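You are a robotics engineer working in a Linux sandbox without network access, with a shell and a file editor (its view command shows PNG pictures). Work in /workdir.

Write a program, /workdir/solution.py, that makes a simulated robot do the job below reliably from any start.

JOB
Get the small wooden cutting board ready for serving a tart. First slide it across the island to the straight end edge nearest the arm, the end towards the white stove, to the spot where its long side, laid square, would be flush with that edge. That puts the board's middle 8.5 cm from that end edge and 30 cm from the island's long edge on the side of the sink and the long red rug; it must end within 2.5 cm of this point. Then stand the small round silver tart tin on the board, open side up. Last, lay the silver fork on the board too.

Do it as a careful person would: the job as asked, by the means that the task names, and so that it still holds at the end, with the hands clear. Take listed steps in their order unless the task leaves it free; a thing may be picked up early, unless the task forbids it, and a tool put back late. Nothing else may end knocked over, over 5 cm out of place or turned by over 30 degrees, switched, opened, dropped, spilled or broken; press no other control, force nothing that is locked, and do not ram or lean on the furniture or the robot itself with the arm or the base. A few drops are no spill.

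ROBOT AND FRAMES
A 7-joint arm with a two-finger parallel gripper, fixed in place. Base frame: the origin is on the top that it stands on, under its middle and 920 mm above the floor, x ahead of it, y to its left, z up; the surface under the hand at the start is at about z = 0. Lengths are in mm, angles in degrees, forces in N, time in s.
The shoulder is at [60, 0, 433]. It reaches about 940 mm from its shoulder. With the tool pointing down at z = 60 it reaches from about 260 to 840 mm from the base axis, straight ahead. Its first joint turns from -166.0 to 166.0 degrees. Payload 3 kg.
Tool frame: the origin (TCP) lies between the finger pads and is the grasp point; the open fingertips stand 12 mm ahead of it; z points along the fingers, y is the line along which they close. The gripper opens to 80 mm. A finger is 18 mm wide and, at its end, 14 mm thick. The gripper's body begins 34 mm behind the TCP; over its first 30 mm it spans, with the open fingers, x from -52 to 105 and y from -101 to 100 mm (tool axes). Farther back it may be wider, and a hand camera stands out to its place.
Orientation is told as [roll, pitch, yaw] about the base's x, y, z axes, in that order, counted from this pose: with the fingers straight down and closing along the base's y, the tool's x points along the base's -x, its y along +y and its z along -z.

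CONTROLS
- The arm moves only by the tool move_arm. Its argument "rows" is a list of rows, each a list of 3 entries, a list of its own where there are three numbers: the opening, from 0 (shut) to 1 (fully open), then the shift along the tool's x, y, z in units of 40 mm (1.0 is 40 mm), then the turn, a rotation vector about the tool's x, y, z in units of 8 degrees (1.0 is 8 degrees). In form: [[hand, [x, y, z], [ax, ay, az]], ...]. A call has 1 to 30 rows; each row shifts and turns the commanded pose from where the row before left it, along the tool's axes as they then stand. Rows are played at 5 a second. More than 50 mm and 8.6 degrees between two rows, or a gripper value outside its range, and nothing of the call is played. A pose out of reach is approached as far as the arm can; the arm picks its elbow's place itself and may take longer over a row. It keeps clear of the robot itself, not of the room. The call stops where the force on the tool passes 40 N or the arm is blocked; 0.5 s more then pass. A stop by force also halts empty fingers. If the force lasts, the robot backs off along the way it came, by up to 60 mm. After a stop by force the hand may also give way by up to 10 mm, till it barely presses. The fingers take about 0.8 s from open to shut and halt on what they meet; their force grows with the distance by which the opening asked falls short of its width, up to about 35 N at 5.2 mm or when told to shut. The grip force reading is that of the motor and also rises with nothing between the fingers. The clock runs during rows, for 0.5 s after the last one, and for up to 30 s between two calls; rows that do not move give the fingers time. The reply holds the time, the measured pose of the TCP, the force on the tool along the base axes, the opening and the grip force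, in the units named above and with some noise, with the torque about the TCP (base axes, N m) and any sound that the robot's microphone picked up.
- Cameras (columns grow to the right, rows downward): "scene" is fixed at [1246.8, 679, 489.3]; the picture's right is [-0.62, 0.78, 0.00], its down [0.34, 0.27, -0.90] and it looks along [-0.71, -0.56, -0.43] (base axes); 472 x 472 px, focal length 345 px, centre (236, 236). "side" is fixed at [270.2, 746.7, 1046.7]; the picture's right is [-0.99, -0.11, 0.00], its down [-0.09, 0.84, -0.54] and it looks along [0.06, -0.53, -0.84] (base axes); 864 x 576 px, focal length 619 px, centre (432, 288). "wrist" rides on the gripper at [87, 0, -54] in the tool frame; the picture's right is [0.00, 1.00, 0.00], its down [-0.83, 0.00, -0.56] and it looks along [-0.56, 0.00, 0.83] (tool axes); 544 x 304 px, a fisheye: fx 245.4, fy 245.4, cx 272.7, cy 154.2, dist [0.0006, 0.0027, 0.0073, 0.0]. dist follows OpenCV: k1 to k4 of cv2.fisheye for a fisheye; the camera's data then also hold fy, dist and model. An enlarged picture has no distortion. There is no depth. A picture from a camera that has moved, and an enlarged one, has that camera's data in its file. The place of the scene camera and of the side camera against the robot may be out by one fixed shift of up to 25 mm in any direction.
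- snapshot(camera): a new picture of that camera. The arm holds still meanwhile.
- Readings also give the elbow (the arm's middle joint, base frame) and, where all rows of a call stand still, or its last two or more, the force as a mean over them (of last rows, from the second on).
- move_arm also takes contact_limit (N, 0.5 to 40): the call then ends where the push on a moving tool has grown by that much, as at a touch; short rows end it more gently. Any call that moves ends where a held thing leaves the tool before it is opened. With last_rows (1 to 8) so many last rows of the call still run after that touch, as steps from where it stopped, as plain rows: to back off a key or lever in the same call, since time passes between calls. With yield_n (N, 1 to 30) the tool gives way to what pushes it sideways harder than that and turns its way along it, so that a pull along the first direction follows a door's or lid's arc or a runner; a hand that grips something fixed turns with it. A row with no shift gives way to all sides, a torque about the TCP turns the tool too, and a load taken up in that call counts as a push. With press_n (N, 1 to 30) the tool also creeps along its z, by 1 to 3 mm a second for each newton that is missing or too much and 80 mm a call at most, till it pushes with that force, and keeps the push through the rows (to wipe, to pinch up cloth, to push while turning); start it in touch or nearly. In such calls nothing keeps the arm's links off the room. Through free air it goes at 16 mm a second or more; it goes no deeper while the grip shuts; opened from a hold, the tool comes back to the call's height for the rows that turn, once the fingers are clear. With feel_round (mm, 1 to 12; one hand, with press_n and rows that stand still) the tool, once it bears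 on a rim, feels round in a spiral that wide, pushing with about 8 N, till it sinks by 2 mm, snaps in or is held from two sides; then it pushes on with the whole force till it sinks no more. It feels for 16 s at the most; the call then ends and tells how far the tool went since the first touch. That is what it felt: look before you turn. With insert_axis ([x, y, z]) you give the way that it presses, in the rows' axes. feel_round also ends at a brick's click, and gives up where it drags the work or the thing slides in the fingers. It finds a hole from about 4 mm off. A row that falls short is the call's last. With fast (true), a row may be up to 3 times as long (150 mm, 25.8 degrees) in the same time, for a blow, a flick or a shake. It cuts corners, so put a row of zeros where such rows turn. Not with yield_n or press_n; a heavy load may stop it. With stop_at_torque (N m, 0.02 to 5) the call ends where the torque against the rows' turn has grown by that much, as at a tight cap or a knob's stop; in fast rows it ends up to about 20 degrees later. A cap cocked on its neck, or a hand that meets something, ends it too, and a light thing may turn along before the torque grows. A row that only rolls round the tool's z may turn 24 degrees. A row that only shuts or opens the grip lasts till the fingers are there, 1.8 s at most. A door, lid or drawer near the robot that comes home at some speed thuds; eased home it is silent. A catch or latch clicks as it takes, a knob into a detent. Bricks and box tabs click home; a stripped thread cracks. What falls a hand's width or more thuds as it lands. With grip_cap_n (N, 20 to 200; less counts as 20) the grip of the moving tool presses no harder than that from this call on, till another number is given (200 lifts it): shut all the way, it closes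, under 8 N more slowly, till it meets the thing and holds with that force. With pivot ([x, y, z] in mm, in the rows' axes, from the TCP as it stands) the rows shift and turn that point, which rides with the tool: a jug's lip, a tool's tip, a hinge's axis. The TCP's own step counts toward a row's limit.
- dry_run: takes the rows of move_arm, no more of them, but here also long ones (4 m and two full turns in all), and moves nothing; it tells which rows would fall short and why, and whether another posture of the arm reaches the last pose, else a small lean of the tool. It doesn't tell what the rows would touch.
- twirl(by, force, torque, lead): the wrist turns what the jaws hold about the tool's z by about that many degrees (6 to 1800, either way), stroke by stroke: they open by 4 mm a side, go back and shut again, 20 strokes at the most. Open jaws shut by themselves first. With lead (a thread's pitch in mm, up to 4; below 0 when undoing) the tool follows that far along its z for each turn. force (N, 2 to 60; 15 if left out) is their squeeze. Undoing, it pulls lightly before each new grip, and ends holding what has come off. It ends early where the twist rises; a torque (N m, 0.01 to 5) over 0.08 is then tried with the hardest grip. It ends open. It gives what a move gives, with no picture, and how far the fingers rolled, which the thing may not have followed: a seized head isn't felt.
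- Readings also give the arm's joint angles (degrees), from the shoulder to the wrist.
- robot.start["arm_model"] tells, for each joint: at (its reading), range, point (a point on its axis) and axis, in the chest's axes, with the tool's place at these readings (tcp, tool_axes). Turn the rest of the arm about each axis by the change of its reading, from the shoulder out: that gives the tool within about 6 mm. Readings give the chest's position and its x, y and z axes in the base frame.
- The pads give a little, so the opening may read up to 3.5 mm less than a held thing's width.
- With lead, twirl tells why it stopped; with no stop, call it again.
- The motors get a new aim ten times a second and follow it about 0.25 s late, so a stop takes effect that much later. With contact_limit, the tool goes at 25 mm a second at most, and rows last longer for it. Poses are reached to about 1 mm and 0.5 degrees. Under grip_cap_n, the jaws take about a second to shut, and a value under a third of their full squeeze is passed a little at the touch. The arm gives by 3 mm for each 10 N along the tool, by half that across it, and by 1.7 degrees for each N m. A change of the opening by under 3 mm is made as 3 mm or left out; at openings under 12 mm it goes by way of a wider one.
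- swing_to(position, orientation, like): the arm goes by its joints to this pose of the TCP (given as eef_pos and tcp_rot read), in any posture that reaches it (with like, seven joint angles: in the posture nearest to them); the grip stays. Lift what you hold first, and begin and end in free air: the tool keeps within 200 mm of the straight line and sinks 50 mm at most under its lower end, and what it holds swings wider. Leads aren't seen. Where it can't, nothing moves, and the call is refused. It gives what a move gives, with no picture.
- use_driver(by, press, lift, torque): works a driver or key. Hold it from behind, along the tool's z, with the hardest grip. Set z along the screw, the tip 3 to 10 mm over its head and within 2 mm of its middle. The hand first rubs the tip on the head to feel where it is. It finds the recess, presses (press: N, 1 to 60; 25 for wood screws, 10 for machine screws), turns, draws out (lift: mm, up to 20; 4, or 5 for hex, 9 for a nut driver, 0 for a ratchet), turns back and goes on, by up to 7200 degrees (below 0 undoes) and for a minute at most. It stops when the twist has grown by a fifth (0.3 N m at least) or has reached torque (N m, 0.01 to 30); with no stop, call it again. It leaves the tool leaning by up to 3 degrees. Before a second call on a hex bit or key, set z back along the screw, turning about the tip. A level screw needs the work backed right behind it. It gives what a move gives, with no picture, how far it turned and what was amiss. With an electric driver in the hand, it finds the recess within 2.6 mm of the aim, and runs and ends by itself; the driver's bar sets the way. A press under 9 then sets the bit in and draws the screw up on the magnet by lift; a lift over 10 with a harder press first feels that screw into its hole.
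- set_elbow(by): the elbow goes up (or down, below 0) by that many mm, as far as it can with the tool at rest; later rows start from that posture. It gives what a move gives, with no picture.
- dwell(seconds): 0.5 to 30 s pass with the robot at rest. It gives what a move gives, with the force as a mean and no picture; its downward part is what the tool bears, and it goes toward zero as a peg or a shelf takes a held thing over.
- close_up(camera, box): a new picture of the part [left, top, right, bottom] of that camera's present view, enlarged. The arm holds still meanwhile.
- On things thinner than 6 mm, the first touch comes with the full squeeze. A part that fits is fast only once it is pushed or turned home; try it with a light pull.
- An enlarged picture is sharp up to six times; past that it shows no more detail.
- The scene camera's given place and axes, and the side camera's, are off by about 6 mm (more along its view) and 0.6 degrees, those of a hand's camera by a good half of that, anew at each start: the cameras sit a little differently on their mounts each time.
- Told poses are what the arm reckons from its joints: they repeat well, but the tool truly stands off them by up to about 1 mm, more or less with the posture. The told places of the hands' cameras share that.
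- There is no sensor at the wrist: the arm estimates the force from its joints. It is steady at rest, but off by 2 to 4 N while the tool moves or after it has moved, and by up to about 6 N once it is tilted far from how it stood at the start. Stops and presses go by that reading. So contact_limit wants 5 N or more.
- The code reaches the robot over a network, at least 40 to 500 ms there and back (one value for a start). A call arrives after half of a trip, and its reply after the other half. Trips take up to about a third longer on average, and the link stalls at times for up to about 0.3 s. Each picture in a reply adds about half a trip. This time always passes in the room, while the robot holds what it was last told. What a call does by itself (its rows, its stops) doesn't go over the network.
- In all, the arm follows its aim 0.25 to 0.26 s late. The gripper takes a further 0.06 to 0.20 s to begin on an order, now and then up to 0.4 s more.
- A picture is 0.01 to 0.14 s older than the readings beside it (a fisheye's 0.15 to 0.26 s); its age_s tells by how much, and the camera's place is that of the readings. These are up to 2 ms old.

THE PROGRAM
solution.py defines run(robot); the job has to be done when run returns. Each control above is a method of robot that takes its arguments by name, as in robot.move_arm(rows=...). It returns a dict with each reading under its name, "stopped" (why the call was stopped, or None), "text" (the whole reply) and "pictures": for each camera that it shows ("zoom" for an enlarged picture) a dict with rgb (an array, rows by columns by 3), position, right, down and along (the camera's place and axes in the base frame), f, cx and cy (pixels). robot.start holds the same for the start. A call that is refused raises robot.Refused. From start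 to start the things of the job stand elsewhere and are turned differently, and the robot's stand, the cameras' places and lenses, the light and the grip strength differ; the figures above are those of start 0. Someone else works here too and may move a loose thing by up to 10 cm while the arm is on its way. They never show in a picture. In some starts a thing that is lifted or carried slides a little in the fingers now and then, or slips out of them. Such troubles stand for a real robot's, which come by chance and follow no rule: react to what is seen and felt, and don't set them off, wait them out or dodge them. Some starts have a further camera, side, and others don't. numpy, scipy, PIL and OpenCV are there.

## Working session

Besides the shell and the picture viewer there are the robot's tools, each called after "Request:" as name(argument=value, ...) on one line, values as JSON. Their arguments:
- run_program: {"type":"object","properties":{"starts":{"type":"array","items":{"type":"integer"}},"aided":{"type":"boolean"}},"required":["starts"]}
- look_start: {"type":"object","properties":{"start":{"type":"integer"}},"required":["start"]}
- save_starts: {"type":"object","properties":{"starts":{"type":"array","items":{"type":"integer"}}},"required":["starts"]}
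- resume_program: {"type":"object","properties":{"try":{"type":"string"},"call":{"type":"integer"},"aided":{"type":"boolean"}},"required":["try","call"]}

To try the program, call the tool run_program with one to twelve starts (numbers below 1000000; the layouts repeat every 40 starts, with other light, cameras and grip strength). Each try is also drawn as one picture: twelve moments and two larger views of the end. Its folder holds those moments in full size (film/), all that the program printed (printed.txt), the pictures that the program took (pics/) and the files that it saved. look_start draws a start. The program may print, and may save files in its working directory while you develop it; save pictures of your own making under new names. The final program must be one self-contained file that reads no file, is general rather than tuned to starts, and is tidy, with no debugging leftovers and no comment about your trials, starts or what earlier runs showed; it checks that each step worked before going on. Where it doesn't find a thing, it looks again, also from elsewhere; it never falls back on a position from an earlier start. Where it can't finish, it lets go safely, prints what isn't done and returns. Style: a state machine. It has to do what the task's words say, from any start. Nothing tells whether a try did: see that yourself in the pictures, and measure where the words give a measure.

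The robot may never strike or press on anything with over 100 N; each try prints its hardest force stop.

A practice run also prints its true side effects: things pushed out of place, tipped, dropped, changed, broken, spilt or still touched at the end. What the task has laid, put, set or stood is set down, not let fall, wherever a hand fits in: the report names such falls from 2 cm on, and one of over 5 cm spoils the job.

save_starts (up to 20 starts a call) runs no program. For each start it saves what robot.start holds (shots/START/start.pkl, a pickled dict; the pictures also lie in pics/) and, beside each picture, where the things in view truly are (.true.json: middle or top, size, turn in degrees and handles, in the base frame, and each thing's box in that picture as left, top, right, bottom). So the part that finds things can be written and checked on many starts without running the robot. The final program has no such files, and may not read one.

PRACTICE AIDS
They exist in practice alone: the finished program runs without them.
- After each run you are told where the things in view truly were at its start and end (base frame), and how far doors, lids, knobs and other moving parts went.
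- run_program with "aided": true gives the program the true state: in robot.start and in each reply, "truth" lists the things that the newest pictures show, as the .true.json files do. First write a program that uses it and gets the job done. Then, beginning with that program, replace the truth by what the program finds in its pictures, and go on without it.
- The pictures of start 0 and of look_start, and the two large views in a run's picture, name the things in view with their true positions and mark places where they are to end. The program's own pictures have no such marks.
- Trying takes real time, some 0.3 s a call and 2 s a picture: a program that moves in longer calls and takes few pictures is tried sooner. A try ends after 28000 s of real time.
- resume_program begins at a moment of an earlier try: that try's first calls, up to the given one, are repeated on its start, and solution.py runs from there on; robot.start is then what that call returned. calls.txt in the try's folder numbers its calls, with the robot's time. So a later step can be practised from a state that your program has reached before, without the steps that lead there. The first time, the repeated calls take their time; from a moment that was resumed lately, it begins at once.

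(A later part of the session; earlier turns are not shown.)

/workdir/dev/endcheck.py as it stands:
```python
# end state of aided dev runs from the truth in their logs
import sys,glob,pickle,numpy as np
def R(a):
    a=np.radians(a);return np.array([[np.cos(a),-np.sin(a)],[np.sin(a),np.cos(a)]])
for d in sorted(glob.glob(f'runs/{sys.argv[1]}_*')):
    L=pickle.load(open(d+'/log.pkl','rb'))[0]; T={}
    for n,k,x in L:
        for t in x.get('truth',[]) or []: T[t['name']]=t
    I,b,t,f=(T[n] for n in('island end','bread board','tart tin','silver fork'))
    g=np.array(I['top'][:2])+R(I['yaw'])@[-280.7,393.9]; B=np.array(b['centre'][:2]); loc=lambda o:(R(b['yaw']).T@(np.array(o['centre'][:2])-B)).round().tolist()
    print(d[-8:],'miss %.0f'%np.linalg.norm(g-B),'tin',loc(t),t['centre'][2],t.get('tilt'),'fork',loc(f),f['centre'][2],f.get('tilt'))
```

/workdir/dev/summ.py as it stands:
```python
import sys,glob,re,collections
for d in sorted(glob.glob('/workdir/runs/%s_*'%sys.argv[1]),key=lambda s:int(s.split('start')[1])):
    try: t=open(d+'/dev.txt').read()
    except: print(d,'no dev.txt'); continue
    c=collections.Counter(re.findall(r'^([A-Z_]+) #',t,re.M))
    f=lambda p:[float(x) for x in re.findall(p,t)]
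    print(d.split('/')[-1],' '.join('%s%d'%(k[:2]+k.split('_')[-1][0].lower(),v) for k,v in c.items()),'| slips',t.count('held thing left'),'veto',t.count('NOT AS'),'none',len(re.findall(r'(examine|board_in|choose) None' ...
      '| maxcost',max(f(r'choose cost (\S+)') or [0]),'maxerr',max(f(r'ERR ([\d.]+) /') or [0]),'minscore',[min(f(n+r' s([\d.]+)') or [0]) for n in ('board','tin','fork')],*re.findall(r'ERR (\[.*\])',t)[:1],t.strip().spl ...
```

Request:
run_program(starts=[224,227,228,229,231,232,233,234,235,236,237,238], aided=true)

```text
start 224: the program ran to its end; ended at 176 s after 94 calls; force stops 0; side effects: none; picture: runs/037_start224/film.png
truly, at the start (base frame, mm): bread board middle [156.0, 573.0, 11.0], turned -45.0 degrees; island end top [212.0, 57.0, 0.0], turned -45.0 degrees; tart tin middle [848.0, 15.0, 12.0], turned 110.0 degrees; silver fork middle [607.0, -217.0, 5.0], turned 144.0 degrees; wooden spoon middle [495.0, 28.0, 4.0], turned 40.0 degrees; walnut middle [415.0, -155.0, 13.0], turned -58.0 degrees; walnut middle [612.0, 30.0, 13.0], turned -52.0 degrees; silver soup spoon middle [530.0, -247.0, 4.0], turned -40.0 degrees; walnut middle [690.0, 80.0, 13.0], turned -46.0 degrees; dish cloth middle [293.0, 135.0, 1.0], its own corners [[127.0, 125.0, 1.0], [295.0, -27.0, 1.0], [450.0, 141.0, 1.0], [282.0, 294.0, 1.0]], 100% lying open; cake plate middle [363.0, -348.0, 17.0], turned -45.0 degrees; cake plate middle [363.0, -348.0, 10.0], turned -45.0 degrees
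truly, at the end (base frame, mm): bread board middle [289.0, 533.0, 11.0], turned -46.0 degrees; island end top [212.0, 57.0, 0.0], turned -45.0 degrees; tart tin middle [273.0, 575.0, 34.0], turned -177.0 degrees; silver fork middle [242.0, 491.0, 27.0], turned -47.0 degrees; dish cloth middle [293.0, 135.0, 1.0], its own corners [[127.0, 125.0, 1.0], [295.0, -27.0, 1.0], [450.0, 141.0, 1.0], [282.0, 294.0, 1.0]], 100% lying open
truly, parts that move: top island drawer slides from 0 (shut) to 390 (open) mm: 0 at the start, 0 to 0 on the way, 0 at the end; second island drawer slides from 0 (shut) to 390 (open) mm: 0 at the start, 0 to 0 on the way, 0 at the end
The job is done.

start 227: the program ran to its end; ended at 210 s after 108 calls; force stops 1, the hardest at 40 N; side effects: none; picture: runs/037_start227/film.png
truly, at the start (base frame, mm): bread board middle [111.0, 490.0, 11.0], turned -45.0 degrees; island end top [283.0, 127.0, 0.0], turned -45.0 degrees; tart tin middle [793.0, 57.0, 12.0], turned 131.0 degrees; silver fork middle [658.0, -99.0, 5.0], turned 136.0 degrees; wooden spoon middle [566.0, 99.0, 4.0], turned 40.0 degrees; walnut middle [485.0, -84.0, 13.0], turned -58.0 degrees; walnut middle [683.0, 101.0, 13.0], turned -52.0 degrees; walnut middle [761.0, 151.0, 13.0], turned -46.0 degrees; dish cloth middle [363.0, 206.0, 1.0], its own corners [[198.0, 196.0, 1.0], [365.0, 44.0, 1.0], [521.0, 212.0, 1.0], [353.0, 365.0, 1.0]], 100% lying open; silver soup spoon middle [601.0, -177.0, 4.0], turned -40.0 degrees; cake plate middle [433.0, -277.0, 17.0], turned -45.0 degrees; cake plate middle [433.0, -277.0, 10.0], turned -45.0 degrees
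truly, at the end (base frame, mm): bread board middle [361.0, 609.0, 11.0], turned -45.0 degrees; island end top [283.0, 127.0, 0.0], turned -45.0 degrees; tart tin middle [344.0, 653.0, 34.0], turned 177.0 degrees; silver fork middle [319.0, 566.0, 27.0], turned -44.0 degrees; dish cloth middle [363.0, 206.0, 1.0], its own corners [[198.0, 196.0, 1.0], [365.0, 44.0, 1.0], [521.0, 212.0, 1.0], [353.0, 365.0, 1.0]], 100% lying open
truly, parts that move: top island drawer slides from 0 (shut) to 390 (open) mm: 0 at the start, 0 to 0 on the way, 0 at the end; second island drawer slides from 0 (shut) to 390 (open) mm: 0 at the start, 0 to 0 on the way, 0 at the end
The job is done.

start 228: the program ran to its end; ended at 154 s after 87 calls; force stops 0; side effects: none; picture: runs/037_start228/film.png
truly, at the start (base frame, mm): bread board middle [115.0, 528.0, 11.0], turned -45.0 degrees; island end top [389.0, 92.0, 0.0], turned -45.0 degrees; tart tin middle [844.0, -101.0, 12.0], turned -116.0 degrees; silver fork middle [775.0, -175.0, 5.0], turned 133.0 degrees; walnut middle [591.0, -119.0, 13.0], turned -58.0 degrees; wooden spoon middle [672.0, 64.0, 4.0], turned 40.0 degrees; dish cloth middle [469.0, 170.0, 1.0], its own corners [[304.0, 161.0, 1.0], [472.0, 8.0, 1.0], [627.0, 177.0, 1.0], [459.0, 330.0, 1.0]], 100% lying open; walnut middle [789.0, 65.0, 13.0], turned -52.0 degrees; silver soup spoon middle [707.0, -212.0, 4.0], turned -40.0 degrees; cake plate middle [539.0, -313.0, 17.0], turned -45.0 degrees; walnut middle [867.0, 115.0, 13.0], turned -46.0 degrees; cake plate middle [539.0, -312.0, 10.0], turned -45.0 degrees
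truly, at the end (base frame, mm): bread board middle [470.0, 576.0, 11.0], turned -45.0 degrees; island end top [389.0, 92.0, 0.0], turned -45.0 degrees; tart tin middle [448.0, 619.0, 34.0], turned -58.0 degrees; silver fork middle [425.0, 533.0, 27.0], turned -45.0 degrees; dish cloth middle [469.0, 170.0, 1.0], its own corners [[304.0, 161.0, 1.0], [472.0, 8.0, 1.0], [627.0, 177.0, 1.0], [459.0, 330.0, 1.0]], 100% lying open
truly, parts that move: second island drawer slides from 0 (shut) to 390 (open) mm: 0 at the start, 0 to 0 on the way, 0 at the end
The job is done.

start 229: the program ran to its end; ended at 182 s after 106 calls; force stops 0; side effects: none; picture: runs/037_start229/film.png
truly, at the start (base frame, mm): bread board middle [263.0, 365.0, 11.0], turned -90.0 degrees; island end top [190.0, -110.0, 0.0], turned -90.0 degrees; tart tin middle [574.0, -601.0, 12.0], turned 12.0 degrees; silver fork middle [361.0, -577.0, 5.0], turned -164.0 degrees; dish cloth middle [302.0, -112.0, 1.0], its own corners [[178.0, -1.0, 1.0], [189.0, -228.0, 1.0], [418.0, -218.0, 1.0], [407.0, 8.0, 1.0]], 100% lying open; wooden spoon middle [370.0, -330.0, 4.0], turned -5.0 degrees; walnut middle [454.0, -412.0, 13.0], turned -97.0 degrees; walnut middle [544.0, -432.0, 13.0], turned -91.0 degrees
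truly, at the end (base frame, mm): bread board middle [587.0, 172.0, 11.0], turned -89.0 degrees; island end top [190.0, -110.0, 0.0], turned -90.0 degrees; tart tin middle [602.0, 216.0, 34.0], turned 78.0 degrees; silver fork middle [525.0, 172.0, 27.0], turned -89.0 degrees; dish cloth middle [302.0, -112.0, 1.0], its own corners [[178.0, -1.0, 1.0], [189.0, -228.0, 1.0], [418.0, -218.0, 1.0], [407.0, 8.0, 1.0]], 100% lying open
truly, parts that move: top island drawer slides from 0 (shut) to 390 (open) mm: 0 at the start, 0 to 0 on the way, 0 at the end; second island drawer slides from 0 (shut) to 390 (open) mm: 0 at the start, 0 to 0 on the way, 0 at the end
The job is done.

start 231: the program ran to its end; ended at 209 s after 110 calls; force stops 0; side effects: none; picture: runs/037_start231/film.png
truly, at the start (base frame, mm): bread board middle [49.0, 380.0, 11.0], turned -45.0 degrees; island end top [354.0, 127.0, 0.0], turned -45.0 degrees; tart tin middle [730.0, -12.0, 12.0], turned -153.0 degrees; silver fork middle [899.0, -71.0, 5.0], turned 33.0 degrees; walnut middle [556.0, -84.0, 13.0], turned -58.0 degrees; wooden spoon middle [636.0, 99.0, 4.0], turned 40.0 degrees; dish cloth middle [434.0, 205.0, 1.0], its own corners [[268.0, 196.0, 1.0], [436.0, 43.0, 1.0], [592.0, 212.0, 1.0], [424.0, 365.0, 1.0]], 100% lying open; walnut middle [754.0, 101.0, 13.0], turned -52.0 degrees; silver soup spoon middle [672.0, -177.0, 4.0], turned -40.0 degrees; cake plate middle [504.0, -278.0, 17.0], turned -45.0 degrees; cake plate middle [504.0, -277.0, 10.0], turned -45.0 degrees; knob middle [148.0, -205.0, 275.0], turned -45.0 degrees; walnut middle [831.0, 150.0, 13.0], turned -46.0 degrees
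truly, at the end (base frame, mm): bread board middle [431.0, 605.0, 11.0], turned -45.0 degrees; island end top [354.0, 127.0, 0.0], turned -45.0 degrees; tart tin middle [416.0, 649.0, 34.0], turned -95.0 degrees; silver fork middle [396.0, 565.0, 27.0], turned 136.0 degrees; dish cloth middle [434.0, 205.0, 1.0], its own corners [[268.0, 196.0, 1.0], [436.0, 43.0, 1.0], [592.0, 212.0, 1.0], [424.0, 365.0, 1.0]], 100% lying open
truly, parts that move: top island drawer slides from 0 (shut) to 390 (open) mm: 0 at the start, 0 to 0 on the way, 0 at the end; bowl drawer slides from 0 (shut) to 390 (open) mm: 0 at the start, 0 to 0 on the way, 0 at the end; second island drawer slides from 0 (shut) to 390 (open) mm: 0 at the start, 0 to 0 on the way, 0 at the end
The job is done.

start 232: the program ran to its end; ended at 166 s after 93 calls; force stops 0; side effects: none; picture: runs/037_start232/film.png
truly, at the start (base frame, mm): bread board middle [230.0, 460.0, 11.0], turned -45.0 degrees; island end top [354.0, 127.0, 0.0], turned -45.0 degrees; tart tin middle [759.0, -34.0, 12.0], turned -50.0 degrees; silver fork middle [705.0, -114.0, 5.0], turned -44.0 degrees; cake plate middle [504.0, -277.0, 17.0], turned -45.0 degrees; walnut middle [556.0, -84.0, 13.0], turned -58.0 degrees; cake plate middle [504.0, -277.0, 10.0], turned -45.0 degrees; knob middle [149.0, -205.0, 275.0], turned -45.0 degrees; kitchen roll middle [149.0, -205.0, 125.0], turned -45.0 degrees; silver soup spoon middle [672.0, -177.0, 4.0], turned -40.0 degrees; soup bowl middle [355.0, -454.0, 31.0], turned -48.0 degrees; kitchen roll stand middle [149.0, -205.0, 138.0], turned -45.0 degrees; wooden spoon middle [636.0, 99.0, 4.0], turned 40.0 degrees; dish cloth middle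 [434.0, 206.0, 1.0], its own corners [[268.0, 196.0, 1.0], [436.0, 44.0, 1.0], [591.0, 212.0, 1.0], [423.0, 365.0, 1.0]], 100% lying open
truly, at the end (base frame, mm): bread board middle [434.0, 605.0, 11.0], turned -45.0 degrees; island end top [354.0, 127.0, 0.0], turned -45.0 degrees; tart tin middle [417.0, 645.0, 34.0], turned 10.0 degrees; silver fork middle [398.0, 566.0, 27.0], turned 134.0 degrees; dish cloth middle [434.0, 206.0, 1.0], its own corners [[268.0, 196.0, 1.0], [436.0, 44.0, 1.0], [591.0, 212.0, 1.0], [423.0, 365.0, 1.0]], 100% lying open
truly, parts that move: second island drawer slides from 0 (shut) to 390 (open) mm: 0 at the start, 0 to 0 on the way, 0 at the end
The job is done.

start 233: the program ran to its end; ended at 241 s after 114 calls; force stops 0; side effects: none; picture: runs/037_start233/film.png
truly, at the start (base frame, mm): bread board middle [235.0, 489.0, 11.0], turned -45.0 degrees; island end top [354.0, 127.0, 0.0], turned -45.0 degrees; tart tin middle [809.0, -92.0, 12.0], turned -70.0 degrees; silver fork middle [890.0, 25.0, 5.0], turned -53.0 degrees; dish cloth middle [434.0, 205.0, 1.0], its own corners [[268.0, 196.0, 1.0], [436.0, 43.0, 1.0], [592.0, 212.0, 1.0], [424.0, 365.0, 1.0]], 100% lying open; wooden spoon middle [636.0, 99.0, 4.0], turned 40.0 degrees
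truly, at the end (base frame, mm): bread board middle [432.0, 606.0, 11.0], turned -42.0 degrees; island end top [354.0, 127.0, 0.0], turned -45.0 degrees; tart tin middle [409.0, 653.0, 34.0], turned 0.0 degrees; silver fork middle [398.0, 567.0, 27.0], turned 137.0 degrees; dish cloth middle [434.0, 205.0, 1.0], its own corners [[268.0, 196.0, 1.0], [436.0, 43.0, 1.0], [592.0, 212.0, 1.0], [424.0, 365.0, 1.0]], 100% lying open
truly, parts that move: top island drawer slides from 0 (shut) to 390 (open) mm: 0 at the start, 0 to 0 on the way, 0 at the end; second island drawer slides from 0 (shut) to 390 (open) mm: 0 at the start, 0 to 0 on the way, 0 at the end
The job is done.

start 234: the program ran to its end; ended at 174 s after 105 calls; force stops 0; side effects: none; picture: runs/037_start234/film.png
truly, at the start (base frame, mm): bread board middle [194.0, 541.0, 11.0], turned -45.0 degrees; island end top [354.0, 127.0, 0.0], turned -45.0 degrees; tart tin middle [779.0, -10.0, 12.0], turned 67.0 degrees; silver fork middle [680.0, -80.0, 5.0], turned 125.0 degrees; top island drawer middle [125.0, 441.0, -174.0], slid to 0.0 (shut 0.0, open 390.0); dish cloth middle [434.0, 205.0, 1.0], its own corners [[268.0, 196.0, 1.0], [436.0, 43.0, 1.0], [592.0, 212.0, 1.0], [424.0, 365.0, 1.0]], 100% lying open
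truly, at the end (base frame, mm): bread board middle [433.0, 607.0, 11.0], turned -44.0 degrees; island end top [354.0, 127.0, 0.0], turned -45.0 degrees; tart tin middle [417.0, 653.0, 34.0], turned 124.0 degrees; silver fork middle [387.0, 565.0, 27.0], turned -43.0 degrees; dish cloth middle [434.0, 205.0, 1.0], its own corners [[268.0, 196.0, 1.0], [436.0, 43.0, 1.0], [592.0, 212.0, 1.0], [424.0, 365.0, 1.0]], 100% lying open
truly, parts that move: top island drawer slides from 0 (shut) to 390 (open) mm: 0 at the start, 0 to 0 on the way, 0 at the end; second island drawer slides from 0 (shut) to 390 (open) mm: 0 at the start, 0 to 0 on the way, 0 at the end
The job is done.

start 235: the program ran to its end; ended at 174 s after 101 calls; force stops 1, the hardest at 40 N; side effects: none; picture: runs/037_start235/film.png
truly, at the start (base frame, mm): bread board middle [363.0, 308.0, 11.0], turned -90.0 degrees; island end top [190.0, -210.0, 0.0], turned -90.0 degrees; tart tin middle [573.0, -684.0, 12.0], turned -137.0 degrees; silver fork middle [260.0, -640.0, 5.0], turned -94.0 degrees; wooden spoon middle [370.0, -430.0, 4.0], turned -5.0 degrees; dish cloth middle [302.0, -212.0, 1.0], its own corners [[178.0, -101.0, 1.0], [189.0, -328.0, 1.0], [418.0, -318.0, 1.0], [407.0, -92.0, 1.0]], 100% lying open; walnut middle [184.0, -502.0, 13.0], turned -103.0 degrees; walnut middle [454.0, -512.0, 13.0], turned -97.0 degrees; walnut middle [544.0, -532.0, 13.0], turned -91.0 degrees; silver soup spoon middle [200.0, -650.0, 4.0], turned -85.0 degrees; cake plate middle [10.0, -603.0, 17.0], turned -90.0 degrees; cake plate middle [10.0, -602.0, 10.0], turned -90.0 degrees
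truly, at the end (base frame, mm): bread board middle [583.0, 78.0, 11.0], turned -87.0 degrees; island end top [190.0, -210.0, 0.0], turned -90.0 degrees; tart tin middle [603.0, 121.0, 34.0], turned -84.0 degrees; silver fork middle [531.0, 76.0, 27.0], turned 92.0 degrees; dish cloth middle [302.0, -212.0, 1.0], its own corners [[178.0, -101.0, 1.0], [189.0, -328.0, 1.0], [418.0, -318.0, 1.0], [407.0, -92.0, 1.0]], 100% lying open
truly, parts that move: top island drawer slides from 0 (shut) to 390 (open) mm: 0 at the start, 0 to 0 on the way, 0 at the end; second island drawer slides from 0 (shut) to 390 (open) mm: 0 at the start, 0 to 0 on the way, 0 at the end
The job is done.

start 236: the program ran to its end; ended at 202 s after 104 calls; force stops 0; side effects: none; picture: runs/037_start236/film.png
truly, at the start (base frame, mm): bread board middle [99.0, 379.0, 11.0], turned -45.0 degrees; island end top [389.0, 92.0, 0.0], turned -45.0 degrees; tart tin middle [854.0, -56.0, 12.0], turned -171.0 degrees; silver fork middle [813.0, -183.0, 5.0], turned 137.0 degrees; dish cloth middle [469.0, 170.0, 1.0], its own corners [[304.0, 161.0, 1.0], [472.0, 8.0, 1.0], [627.0, 177.0, 1.0], [459.0, 330.0, 1.0]], 100% lying open
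truly, at the end (base frame, mm): bread board middle [469.0, 571.0, 11.0], turned -44.0 degrees; island end top [389.0, 92.0, 0.0], turned -45.0 degrees; tart tin middle [448.0, 617.0, 34.0], turned -106.0 degrees; silver fork middle [418.0, 535.0, 27.0], turned -44.0 degrees; dish cloth middle [469.0, 170.0, 1.0], its own corners [[304.0, 161.0, 1.0], [472.0, 8.0, 1.0], [627.0, 177.0, 1.0], [459.0, 330.0, 1.0]], 100% lying open
truly, parts that move: second island drawer slides from 0 (shut) to 390 (open) mm: 0 at the start, 0 to 0 on the way, 0 at the end
The job is done.

start 237: the program ran to its end; ended at 164 s after 90 calls; force stops 0; side effects: none; picture: runs/037_start237/film.png
truly, at the start (base frame, mm): bread board middle [314.0, 540.0, 11.0], turned -45.0 degrees; island end top [354.0, 57.0, 0.0], turned -45.0 degrees; tart tin middle [924.0, -68.0, 12.0], turned 176.0 degrees; silver fork middle [733.0, -232.0, 5.0], turned -45.0 degrees; dish cloth middle [434.0, 135.0, 1.0], its own corners [[268.0, 125.0, 1.0], [436.0, -27.0, 1.0], [591.0, 142.0, 1.0], [423.0, 294.0, 1.0]], 100% lying open; wooden spoon middle [636.0, 29.0, 4.0], turned 40.0 degrees; walnut middle [556.0, -154.0, 13.0], turned -58.0 degrees; walnut middle [754.0, 30.0, 13.0], turned -52.0 degrees
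truly, at the end (base frame, mm): bread board middle [432.0, 538.0, 11.0], turned -44.0 degrees; island end top [354.0, 57.0, 0.0], turned -45.0 degrees; tart tin middle [417.0, 578.0, 34.0], turned -126.0 degrees; silver fork middle [401.0, 495.0, 27.0], turned 136.0 degrees; dish cloth middle [434.0, 135.0, 1.0], its own corners [[268.0, 125.0, 1.0], [436.0, -27.0, 1.0], [591.0, 142.0, 1.0], [423.0, 294.0, 1.0]], 100% lying open
truly, parts that move: top island drawer slides from 0 (shut) to 390 (open) mm: 0 at the start, 0 to 0 on the way, 0 at the end
The job is done.

start 238: the program ran to its end; ended at 204 s after 106 calls; force stops 1, the hardest at 40 N; side effects: none; picture: runs/037_start238/film.png
truly, at the start (base frame, mm): bread board middle [317.0, 157.0, 11.0], turned -90.0 degrees; island end top [290.0, -110.0, 0.0], turned -90.0 degrees; tart tin middle [652.0, -579.0, 12.0], turned 6.0 degrees; silver fork middle [360.0, -540.0, 5.0], turned -94.0 degrees; walnut middle [284.0, -403.0, 13.0], turned -103.0 degrees; wooden spoon middle [470.0, -330.0, 4.0], turned -5.0 degrees; silver soup spoon middle [300.0, -550.0, 4.0], turned -85.0 degrees; walnut middle [554.0, -412.0, 13.0], turned -97.0 degrees; cake plate middle [110.0, -503.0, 17.0], turned -90.0 degrees; cake plate middle [110.0, -502.0, 10.0], turned -90.0 degrees; walnut middle [644.0, -432.0, 13.0], turned -91.0 degrees; dish cloth middle [402.0, -112.0, 1.0], its own corners [[278.0, -1.0, 1.0], [289.0, -228.0, 1.0], [518.0, -218.0, 1.0], [507.0, 8.0, 1.0]], 100% lying open
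truly, at the end (base frame, mm): bread board middle [684.0, 170.0, 11.0], turned -89.0 degrees; island end top [290.0, -110.0, 0.0], turned -90.0 degrees; tart tin middle [699.0, 215.0, 34.0], turned 73.0 degrees; silver fork middle [633.0, 169.0, 27.0], turned 90.0 degrees; dish cloth middle [402.0, -112.0, 1.0], its own corners [[278.0, -1.0, 1.0], [289.0, -228.0, 1.0], [518.0, -218.0, 1.0], [507.0, 8.0, 1.0]], 100% lying open
truly, parts that move: top island drawer slides from 0 (shut) to 390 (open) mm: 0 at the start, 0 to 0 on the way, 0 at the end; second island drawer slides from 0 (shut) to 390 (open) mm: 0 at the start, 0 to 0 on the way, 0 at the end
The job is done.
```

```bash
cd /workdir && python dev/summ.py 037; python dev/endcheck.py 037
```

```text
037_start224 SUs1 FIb6 SLb2 FIt5 PIu2 CAc2 SEd2 | slips 0 veto 1 none 0 dry 0 movefail 0 otherstops 0 | maxcost 1.9 maxerr 2.1 minscore [0.58, 0.79, 0.82] [0.4 1.4 0. ] The job is done. end t=174 calls 94
037_start227 SUs1 FIb7 SLb2 FIt6 PIu3 CAc3 SEd2 | slips 1 veto 1 none 0 dry 0 movefail 0 otherstops 1 | maxcost 2.4 maxerr 1.7 minscore [0.75, 0.85, 0.83] [-0.9  3.4  0. ] The job is done. end t=208 calls 108
037_start228 SUs1 FIb4 SLb1 FIt5 PIu2 CAc2 SEd2 | slips 0 veto 0 none 0 dry 0 movefail 0 otherstops 0 | maxcost 2.5 maxerr 2.5 minscore [0.76, 0.9, 0.77] [-1.2  1.5  0. ] The job is done. end t=152 calls 87
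037_start229 SUs1 FIb5 SLb1 FIt7 PIu4 CAc3 SEd2 | slips 1 veto 1 none 0 dry 0 movefail 0 otherstops 0 | maxcost 0.9 maxerr 1.9 minscore [0.73, 0.83, 0.84] [-0.3  2.6  0. ] The job is done. end t=181 calls 106
037_start231 SUs1 FIb5 SLb2 FIt7 PIu4 CAc2 SEd2 DRn1 | slips 0 veto 1 none 0 dry 0 movefail 0 otherstops 0 | maxcost 20.3 maxerr 2.9 minscore [0.78, 0.88, 0.66] [-0.6  1.   0. ] The job is done. end t=207 calls 110
037_start232 SUs1 FIb6 SLb2 FIt5 PIu2 CAc2 SEd2 | slips 0 veto 0 none 0 dry 0 movefail 0 otherstops 0 | maxcost 1.9 maxerr 3.5 minscore [0.77, 0.88, 0.85] [-1.6  1.1  0. ] The job is done. end t=164 calls 93
037_start233 SUs1 FIb7 SLb3 FIt6 PIu3 CAc2 SEd2 DRn1 | slips 0 veto 0 none 0 dry 0 movefail 0 otherstops 0 | maxcost 26.9 maxerr 3.2 minscore [0.78, 0.85, 0.76] [0.1 1.7 0. ] The job is done. end t=239 calls 114
037_start234 SUs1 FIb5 SLb2 FIt6 PIu3 CAc2 SEd2 | slips 0 veto 1 none 0 dry 0 movefail 0 otherstops 0 | maxcost 2.7 maxerr 2.4 minscore [0.76, 0.84, 0.84] [-0.7  1.6  0. ] The job is done. end t=173 calls 105
037_start235 SUs1 FIb5 SLb2 FIt6 PIu3 CAc2 SEd2 | slips 0 veto 1 none 0 dry 0 movefail 0 otherstops 1 | maxcost 3.0 maxerr 3.0 minscore [0.77, 0.72, 0.71] [-1.3  1.7  0. ] The job is done. end t=172 calls 101
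037_start236 SUs1 FIb5 SLb2 FIt6 PIu3 CAc2 SEd2 | slips 0 veto 1 none 0 dry 0 movefail 0 otherstops 0 | maxcost 3.0 maxerr 3.8 minscore [0.78, 0.85, 0.81] [-1.2  3.5  0. ] The job is done. end t=200 calls 104
037_start237 SUs1 FIb4 SLb1 FIt6 PIu3 CAc2 SEd2 | slips 0 veto 1 none 0 dry 0 movefail 0 otherstops 0 | maxcost 13.6 maxerr 3.2 minscore [0.79, 0.83, 0.83] [0.3 1.5 0. ] The job is done. end t=162 calls 90
037_start238 SUs1 FIb7 SLb3 FIt5 PIu2 CAc2 SEd2 | slips 0 veto 1 none 0 dry 0 movefail 0 otherstops 1 | maxcost 4.5 maxerr 3.8 minscore [0.69, 0.86, 0.73] [-0.6  1.5  0. ] The job is done. end t=202 calls 106
start224 miss 3 tin [-41.0, 18.0] 34.0 0 fork [-2.0, -63.0] 27.0 0
start227 miss 5 tin [-43.0, 19.0] 34.0 0 fork [1.0, -60.0] 27.0 0
start228 miss 7 tin [-46.0, 15.0] 34.0 0 fork [-1.0, -62.0] 27.0 0
start229 miss 3 tin [-44.0, 16.0] 34.0 0 fork [-1.0, -62.0] 27.0 0
start231 miss 3 tin [-42.0, 21.0] 34.0 0 fork [4.0, -53.0] 27.0 0
start232 miss 1 tin [-40.0, 16.0] 34.0 0 fork [2.0, -53.0] 27.0 0
start233 miss 3 tin [-49.0, 20.0] 34.0 0 fork [1.0, -52.0] 27.0 0
start234 miss 3 tin [-43.0, 22.0] 34.0 0 fork [-4.0, -62.0] 27.0 0
start235 miss 7 tin [-42.0, 22.0] 34.0 0 fork [-1.0, -52.0] 27.0 0
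start236 miss 2 tin [-47.0, 19.0] 34.0 0 fork [-12.0, -61.0] 27.0 0
start237 miss 4 tin [-39.0, 18.0] 34.0 0 fork [8.0, -52.0] 27.0 0
start238 miss 1 tin [-45.0, 16.0] 34.0 0 fork [0.0, -51.0] 27.0 0
```

Request:
run_program(starts=[239,240,241,242,243,244,245,246,247,248,249,250], aided=true)

```text
start 239: the program ran to its end; ended at 179 s after 107 calls; force stops 0; side effects: none; picture: runs/038_start239/film.png
truly, at the start (base frame, mm): bread board middle [157.0, 496.0, 11.0], turned -45.0 degrees; island end top [354.0, 127.0, 0.0], turned -45.0 degrees; tart tin middle [716.0, -5.0, 12.0], turned -22.0 degrees; silver fork middle [831.0, -135.0, 5.0], turned -132.0 degrees; walnut middle [556.0, -84.0, 13.0], turned -58.0 degrees; wooden spoon middle [636.0, 99.0, 4.0], turned 40.0 degrees; dish cloth middle [434.0, 206.0, 1.0], its own corners [[268.0, 196.0, 1.0], [436.0, 44.0, 1.0], [591.0, 212.0, 1.0], [423.0, 365.0, 1.0]], 100% lying open; walnut middle [754.0, 101.0, 13.0], turned -52.0 degrees; silver soup spoon middle [672.0, -177.0, 4.0], turned -40.0 degrees; walnut middle [831.0, 151.0, 13.0], turned -46.0 degrees; cake plate middle [504.0, -277.0, 17.0], turned -45.0 degrees; cake plate middle [504.0, -277.0, 10.0], turned -45.0 degrees
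truly, at the end (base frame, mm): bread board middle [430.0, 606.0, 11.0], turned -44.0 degrees; island end top [354.0, 127.0, 0.0], turned -45.0 degrees; tart tin middle [415.0, 649.0, 34.0], turned 34.0 degrees; silver fork middle [386.0, 575.0, 27.0], turned -44.0 degrees; dish cloth middle [434.0, 206.0, 1.0], its own corners [[268.0, 196.0, 1.0], [436.0, 44.0, 1.0], [591.0, 212.0, 1.0], [423.0, 365.0, 1.0]], 100% lying open
truly, parts that move: top island drawer slides from 0 (shut) to 390 (open) mm: 0 at the start, 0 to 0 on the way, 0 at the end; second island drawer slides from 0 (shut) to 390 (open) mm: 0 at the start, 0 to 0 on the way, 0 at the end
The job is done.

start 240: the program ran to its end; ended at 192 s after 102 calls; force stops 0; side effects: none; picture: runs/038_start240/film.png
truly, at the start (base frame, mm): bread board middle [86.0, 374.0, 11.0], turned -45.0 degrees; island end top [389.0, 92.0, 0.0], turned -45.0 degrees; tart tin middle [897.0, 4.0, 12.0], turned 81.0 degrees; silver fork middle [823.0, -174.0, 5.0], turned -50.0 degrees; dish cloth middle [469.0, 170.0, 1.0], its own corners [[304.0, 161.0, 1.0], [472.0, 8.0, 1.0], [627.0, 177.0, 1.0], [459.0, 329.0, 1.0]], 100% lying open
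truly, at the end (base frame, mm): bread board middle [467.0, 567.0, 11.0], turned -46.0 degrees; island end top [389.0, 92.0, 0.0], turned -45.0 degrees; tart tin middle [448.0, 610.0, 34.0], turned 147.0 degrees; silver fork middle [429.0, 531.0, 27.0], turned 134.0 degrees; dish cloth middle [469.0, 170.0, 1.0], its own corners [[304.0, 161.0, 1.0], [472.0, 8.0, 1.0], [627.0, 177.0, 1.0], [459.0, 329.0, 1.0]], 100% lying open
The job is done.

start 241: the program ran to its end; ended at 202 s after 112 calls; force stops 2, the hardest at 45 N; side effects: none; picture: runs/038_start241/film.png
truly, at the start (base frame, mm): bread board middle [110.0, 575.0, 11.0], turned -45.0 degrees; island end top [283.0, 127.0, 0.0], turned -45.0 degrees; tart tin middle [774.0, -77.0, 12.0], turned 76.0 degrees; silver fork middle [636.0, -127.0, 5.0], turned -49.0 degrees; dish cloth middle [363.0, 205.0, 1.0], its own corners [[198.0, 196.0, 1.0], [365.0, 43.0, 1.0], [521.0, 212.0, 1.0], [353.0, 365.0, 1.0]], 100% lying open; wooden spoon middle [566.0, 99.0, 4.0], turned 40.0 degrees
truly, at the end (base frame, mm): bread board middle [361.0, 607.0, 11.0], turned -43.0 degrees; island end top [283.0, 127.0, 0.0], turned -45.0 degrees; tart tin middle [337.0, 650.0, 34.0], turned 149.0 degrees; silver fork middle [325.0, 567.0, 27.0], turned 136.0 degrees; dish cloth middle [363.0, 205.0, 1.0], its own corners [[198.0, 196.0, 1.0], [365.0, 43.0, 1.0], [521.0, 212.0, 1.0], [353.0, 365.0, 1.0]], 100% lying open
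truly, parts that move: top island drawer slides from 0 (shut) to 390 (open) mm: 0 at the start, 0 to 0 on the way, 0 at the end; second island drawer slides from 0 (shut) to 390 (open) mm: 0 at the start, 0 to 0 on the way, 0 at the end
The job is done.

start 242: the program ran to its end; ended at 164 s after 93 calls; force stops 0; side effects: none; picture: runs/038_start242/film.png
truly, at the start (base frame, mm): bread board middle [205.0, 413.0, 11.0], turned -45.0 degrees; island end top [318.0, 92.0, 0.0], turned -45.0 degrees; tart tin middle [858.0, -95.0, 12.0], turned -31.0 degrees; silver fork middle [718.0, -147.0, 5.0], turned -34.0 degrees; dish cloth middle [399.0, 170.0, 1.0], its own corners [[233.0, 161.0, 1.0], [401.0, 8.0, 1.0], [556.0, 177.0, 1.0], [388.0, 330.0, 1.0]], 100% lying open
truly, at the end (base frame, mm): bread board middle [400.0, 570.0, 11.0], turned -45.0 degrees; island end top [318.0, 92.0, 0.0], turned -45.0 degrees; tart tin middle [380.0, 610.0, 34.0], turned 52.0 degrees; silver fork middle [362.0, 534.0, 27.0], turned 134.0 degrees; dish cloth middle [399.0, 170.0, 1.0], its own corners [[233.0, 161.0, 1.0], [401.0, 8.0, 1.0], [556.0, 177.0, 1.0], [388.0, 330.0, 1.0]], 100% lying open
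truly, parts that move: top island drawer slides from 0 (shut) to 390 (open) mm: 0 at the start, 0 to 0 on the way, 0 at the end; second island drawer slides from 0 (shut) to 390 (open) mm: 0 at the start, 0 to 0 on the way, 0 at the end
The job is done.

start 243: the program ran to its end; ended at 206 s after 97 calls; force stops 0; side effects: none; picture: runs/038_start243/film.png
truly, at the start (base frame, mm): bread board middle [151.0, 272.0, 11.0], turned -45.0 degrees; island end top [389.0, 92.0, 0.0], turned -45.0 degrees; tart tin middle [854.0, -42.0, 12.0], turned 17.0 degrees; silver fork middle [769.0, -145.0, 5.0], turned -63.0 degrees; walnut middle [591.0, -119.0, 13.0], turned -58.0 degrees; wooden spoon middle [672.0, 64.0, 4.0], turned 40.0 degrees; dish cloth middle [469.0, 170.0, 1.0], its own corners [[304.0, 161.0, 1.0], [472.0, 8.0, 1.0], [627.0, 177.0, 1.0], [459.0, 330.0, 1.0]], 100% lying open; walnut middle [789.0, 65.0, 13.0], turned -52.0 degrees; knob middle [184.0, -240.0, 275.0], turned -45.0 degrees; cake plate middle [539.0, -313.0, 17.0], turned -45.0 degrees; cake plate middle [539.0, -312.0, 10.0], turned -45.0 degrees; silver soup spoon middle [707.0, -212.0, 4.0], turned -40.0 degrees; kitchen roll middle [184.0, -240.0, 125.0], turned -45.0 degrees
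truly, at the end (base frame, mm): bread board middle [467.0, 566.0, 11.0], turned -49.0 degrees; island end top [389.0, 92.0, 0.0], turned -45.0 degrees; tart tin middle [451.0, 607.0, 34.0], turned 84.0 degrees; silver fork middle [437.0, 524.0, 27.0], turned 132.0 degrees; dish cloth middle [469.0, 170.0, 1.0], its own corners [[304.0, 161.0, 1.0], [472.0, 8.0, 1.0], [627.0, 177.0, 1.0], [459.0, 330.0, 1.0]], 100% lying open
truly, parts that move: top island drawer slides from 0 (shut) to 390 (open) mm: 0 at the start, 0 to 0 on the way, 0 at the end; bowl drawer slides from 0 (shut) to 390 (open) mm: 0 at the start, 0 to 0 on the way, 0 at the end; second island drawer slides from 0 (shut) to 390 (open) mm: 0 at the start, 0 to 0 on the way, 0 at the end
The job is done.

start 244: the program ran to its end; ended at 152 s after 85 calls; force stops 0; side effects: none; picture: runs/038_start244/film.png
truly, at the start (base frame, mm): bread board middle [44.0, 488.0, 11.0], turned -45.0 degrees; island end top [354.0, 127.0, 0.0], turned -45.0 degrees; tart tin middle [783.0, -1.0, 12.0], turned 129.0 degrees; silver fork middle [827.0, -132.0, 5.0], turned 43.0 degrees; wooden spoon middle [636.0, 99.0, 4.0], turned 40.0 degrees; walnut middle [556.0, -84.0, 13.0], turned -58.0 degrees; walnut middle [754.0, 101.0, 13.0], turned -52.0 degrees; dish cloth middle [434.0, 206.0, 1.0], its own corners [[268.0, 196.0, 1.0], [436.0, 44.0, 1.0], [591.0, 212.0, 1.0], [423.0, 365.0, 1.0]], 100% lying open; silver soup spoon middle [672.0, -177.0, 4.0], turned -40.0 degrees; walnut middle [831.0, 151.0, 13.0], turned -46.0 degrees; cake plate middle [504.0, -277.0, 17.0], turned -45.0 degrees; cake plate middle [504.0, -277.0, 10.0], turned -45.0 degrees
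truly, at the end (base frame, mm): bread board middle [433.0, 609.0, 11.0], turned -45.0 degrees; island end top [354.0, 127.0, 0.0], turned -45.0 degrees; tart tin middle [416.0, 651.0, 34.0], turned -168.0 degrees; silver fork middle [397.0, 571.0, 27.0], turned 135.0 degrees; dish cloth middle [434.0, 206.0, 1.0], its own corners [[268.0, 196.0, 1.0], [436.0, 44.0, 1.0], [591.0, 212.0, 1.0], [423.0, 365.0, 1.0]], 100% lying open
truly, parts that move: top island drawer slides from 0 (shut) to 390 (open) mm: 0 at the start, 0 to 0 on the way, 0 at the end; bowl drawer slides from 0 (shut) to 390 (open) mm: 0 at the start, 0 to 0 on the way, 0 at the end; second island drawer slides from 0 (shut) to 390 (open) mm: 0 at the start, 0 to 0 on the way, 0 at the end
The job is done.

start 245: the program ran to its end; ended at 203 s after 111 calls; force stops 0; side effects: none; picture: runs/038_start245/film.png
truly, at the start (base frame, mm): bread board middle [269.0, 234.0, 11.0], turned -90.0 degrees; island end top [190.0, -110.0, 0.0], turned -90.0 degrees; tart tin middle [590.0, -534.0, 12.0], turned 152.0 degrees; silver fork middle [287.0, -619.0, 5.0], turned -90.0 degrees; dish cloth middle [302.0, -112.0, 1.0], its own corners [[178.0, -1.0, 1.0], [189.0, -228.0, 1.0], [418.0, -218.0, 1.0], [407.0, 8.0, 1.0]], 100% lying open
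truly, at the end (base frame, mm): bread board middle [586.0, 171.0, 11.0], turned -91.0 degrees; island end top [190.0, -110.0, 0.0], turned -90.0 degrees; tart tin middle [606.0, 222.0, 34.0], turned -148.0 degrees; silver fork middle [534.0, 164.0, 27.0], turned 89.0 degrees; dish cloth middle [302.0, -112.0, 1.0], its own corners [[178.0, -1.0, 1.0], [189.0, -228.0, 1.0], [418.0, -218.0, 1.0], [407.0, 8.0, 1.0]], 100% lying open
truly, parts that move: top island drawer slides from 0 (shut) to 390 (open) mm: 0 at the start, 0 to 0 on the way, 0 at the end; second island drawer slides from 0 (shut) to 390 (open) mm: 0 at the start, 0 to 0 on the way, 0 at the end
The job is done.

start 246: the program ran to its end; ended at 304 s after 165 calls; force stops 1, the hardest at 40 N; side effects: none; picture: runs/038_start246/film.png
truly, at the start (base frame, mm): bread board middle [134.0, 432.0, 11.0], turned -45.0 degrees; island end top [354.0, 57.0, 0.0], turned -45.0 degrees; tart tin middle [863.0, -82.0, 12.0], turned -100.0 degrees; silver fork middle [788.0, -170.0, 5.0], turned 121.0 degrees; walnut middle [556.0, -155.0, 13.0], turned -58.0 degrees; wooden spoon middle [636.0, 28.0, 4.0], turned 40.0 degrees; silver soup spoon middle [672.0, -247.0, 4.0], turned -40.0 degrees; cake plate middle [504.0, -348.0, 17.0], turned -45.0 degrees; cake plate middle [504.0, -348.0, 10.0], turned -45.0 degrees; walnut middle [754.0, 30.0, 13.0], turned -52.0 degrees; dish cloth middle [434.0, 135.0, 1.0], its own corners [[268.0, 125.0, 1.0], [436.0, -27.0, 1.0], [592.0, 141.0, 1.0], [424.0, 294.0, 1.0]], 100% lying open; walnut middle [831.0, 80.0, 13.0], turned -46.0 degrees; knob middle [148.0, -276.0, 275.0], turned -45.0 degrees; kitchen roll middle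 [148.0, -276.0, 125.0], turned -45.0 degrees
truly, at the end (base frame, mm): bread board middle [432.0, 535.0, 11.0], turned -45.0 degrees; island end top [354.0, 57.0, 0.0], turned -45.0 degrees; tart tin middle [414.0, 581.0, 34.0], turned -48.0 degrees; silver fork middle [387.0, 493.0, 27.0], turned -45.0 degrees; dish cloth middle [434.0, 135.0, 1.0], its own corners [[268.0, 125.0, 1.0], [436.0, -27.0, 1.0], [592.0, 141.0, 1.0], [424.0, 294.0, 1.0]], 100% lying open
truly, parts that move: top island drawer slides from 0 (shut) to 390 (open) mm: 0 at the start, 0 to 0 on the way, 0 at the end; second island drawer slides from 0 (shut) to 390 (open) mm: 0 at the start, 0 to 0 on the way, 0 at the end
The job is done.

start 247: the program ran to its end; ended at 174 s after 95 calls; force stops 1, the hardest at 44 N; side effects: none; picture: runs/038_start247/film.png
truly, at the start (base frame, mm): bread board middle [183.0, 528.0, 11.0], turned -45.0 degrees; island end top [354.0, 57.0, 0.0], turned -45.0 degrees; tart tin middle [906.0, -67.0, 12.0], turned 109.0 degrees; silver fork middle [692.0, -169.0, 5.0], turned -36.0 degrees; walnut middle [556.0, -154.0, 13.0], turned -58.0 degrees; cake plate middle [504.0, -348.0, 17.0], turned -45.0 degrees; cake plate middle [504.0, -348.0, 10.0], turned -45.0 degrees; knob middle [149.0, -276.0, 275.0], turned -45.0 degrees; kitchen roll middle [149.0, -276.0, 125.0], turned -45.0 degrees; silver soup spoon middle [672.0, -247.0, 4.0], turned -40.0 degrees; wooden spoon middle [636.0, 29.0, 4.0], turned 40.0 degrees; kitchen roll stand middle [149.0, -276.0, 138.0], turned -45.0 degrees; dish cloth middle [434.0, 135.0, 1.0], its own corners [[268.0, 125.0, 1.0], [436.0, -27.0, 1.0], [591.0, 142.0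, 1.0], [423.0, 294.0, 1.0]], 100% lying open; soup bowl middle [355.0, -525.0, 31.0], turned -48.0 degrees; walnut middle [754.0, 30.0, 13.0], turned -52.0 degrees
truly, at the end (base frame, mm): bread board middle [433.0, 535.0, 11.0], turned -44.0 degrees; island end top [354.0, 57.0, 0.0], turned -45.0 degrees; tart tin middle [410.0, 578.0, 34.0], turned 177.0 degrees; silver fork middle [399.0, 495.0, 27.0], turned 136.0 degrees; dish cloth middle [434.0, 135.0, 1.0], its own corners [[268.0, 125.0, 1.0], [436.0, -27.0, 1.0], [591.0, 142.0, 1.0], [423.0, 294.0, 1.0]], 100% lying open
truly, parts that move: top island drawer slides from 0 (shut) to 390 (open) mm: 0 at the start, 0 to 0 on the way, 0 at the end; second island drawer slides from 0 (shut) to 390 (open) mm: 0 at the start, 0 to 0 on the way, 0 at the end
The job is done.

start 248: the program ran to its end; ended at 181 s after 85 calls; force stops 0; side effects: none; picture: runs/038_start248/film.png
truly, at the start (base frame, mm): bread board middle [288.0, 639.0, 11.0], turned -45.0 degrees; island end top [283.0, 127.0, 0.0], turned -45.0 degrees; tart tin middle [870.0, -28.0, 12.0], turned 58.0 degrees; silver fork middle [682.0, -57.0, 5.0], turned 168.0 degrees; dish cloth middle [363.0, 205.0, 1.0], its own corners [[198.0, 196.0, 1.0], [365.0, 43.0, 1.0], [521.0, 212.0, 1.0], [353.0, 365.0, 1.0]], 100% lying open
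truly, at the end (base frame, mm): bread board middle [361.0, 607.0, 11.0], turned -45.0 degrees; island end top [283.0, 127.0, 0.0], turned -45.0 degrees; tart tin middle [343.0, 647.0, 34.0], turned 141.0 degrees; silver fork middle [319.0, 562.0, 27.0], turned -44.0 degrees; dish cloth middle [363.0, 205.0, 1.0], its own corners [[198.0, 196.0, 1.0], [365.0, 43.0, 1.0], [521.0, 212.0, 1.0], [353.0, 365.0, 1.0]], 100% lying open
The job is done.

start 249: the program ran to its end; ended at 233 s after 119 calls; force stops 0; side effects: none; picture: runs/038_start249/film.png
truly, at the start (base frame, mm): bread board middle [314.0, 547.0, 11.0], turned -45.0 degrees; island end top [389.0, 92.0, 0.0], turned -45.0 degrees; tart tin middle [917.0, 27.0, 12.0], turned 168.0 degrees; silver fork middle [799.0, -202.0, 5.0], turned -38.0 degrees; top island drawer middle [160.0, 406.0, -174.0], slid to 0.0 (shut 0.0, open 390.0)
truly, at the end (base frame, mm): bread board middle [462.0, 571.0, 11.0], turned -43.0 degrees; island end top [389.0, 92.0, 0.0], turned -45.0 degrees; tart tin middle [438.0, 618.0, 34.0], turned -117.0 degrees; silver fork middle [427.0, 532.0, 27.0], turned 138.0 degrees; dish cloth middle [469.0, 170.0, 1.0], its own corners [[304.0, 161.0, 1.0], [472.0, 8.0, 1.0], [627.0, 177.0, 1.0], [459.0, 330.0, 1.0]], 100% lying open
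truly, parts that move: top island drawer slides from 0 (shut) to 390 (open) mm: 0 at the start, 0 to 0 on the way, 0 at the end; second island drawer slides from 0 (shut) to 390 (open) mm: 0 at the start, 0 to 0 on the way, 0 at the end
The job is done.

start 250: the program ran to its end; ended at 163 s after 90 calls; force stops 0; side effects: none; picture: runs/038_start250/film.png
truly, at the start (base frame, mm): bread board middle [376.0, 571.0, 11.0], turned -45.0 degrees; island end top [354.0, 127.0, 0.0], turned -45.0 degrees; tart tin middle [810.0, -82.0, 12.0], turned -144.0 degrees; silver fork middle [707.0, -127.0, 5.0], turned -49.0 degrees; dish cloth middle [434.0, 206.0, 1.0], its own corners [[268.0, 196.0, 1.0], [436.0, 44.0, 1.0], [591.0, 212.0, 1.0], [423.0, 365.0, 1.0]], 100% lying open; wooden spoon middle [636.0, 99.0, 4.0], turned 40.0 degrees; walnut middle [754.0, 101.0, 13.0], turned -52.0 degrees; walnut middle [556.0, -84.0, 13.0], turned -58.0 degrees; walnut middle [831.0, 151.0, 13.0], turned -46.0 degrees
truly, at the end (base frame, mm): bread board middle [433.0, 605.0, 11.0], turned -45.0 degrees; island end top [354.0, 127.0, 0.0], turned -45.0 degrees; tart tin middle [413.0, 646.0, 34.0], turned -85.0 degrees; silver fork middle [396.0, 569.0, 27.0], turned 135.0 degrees; dish cloth middle [434.0, 206.0, 1.0], its own corners [[268.0, 196.0, 1.0], [436.0, 44.0, 1.0], [591.0, 212.0, 1.0], [423.0, 365.0, 1.0]], 100% lying open
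The job is done.
```

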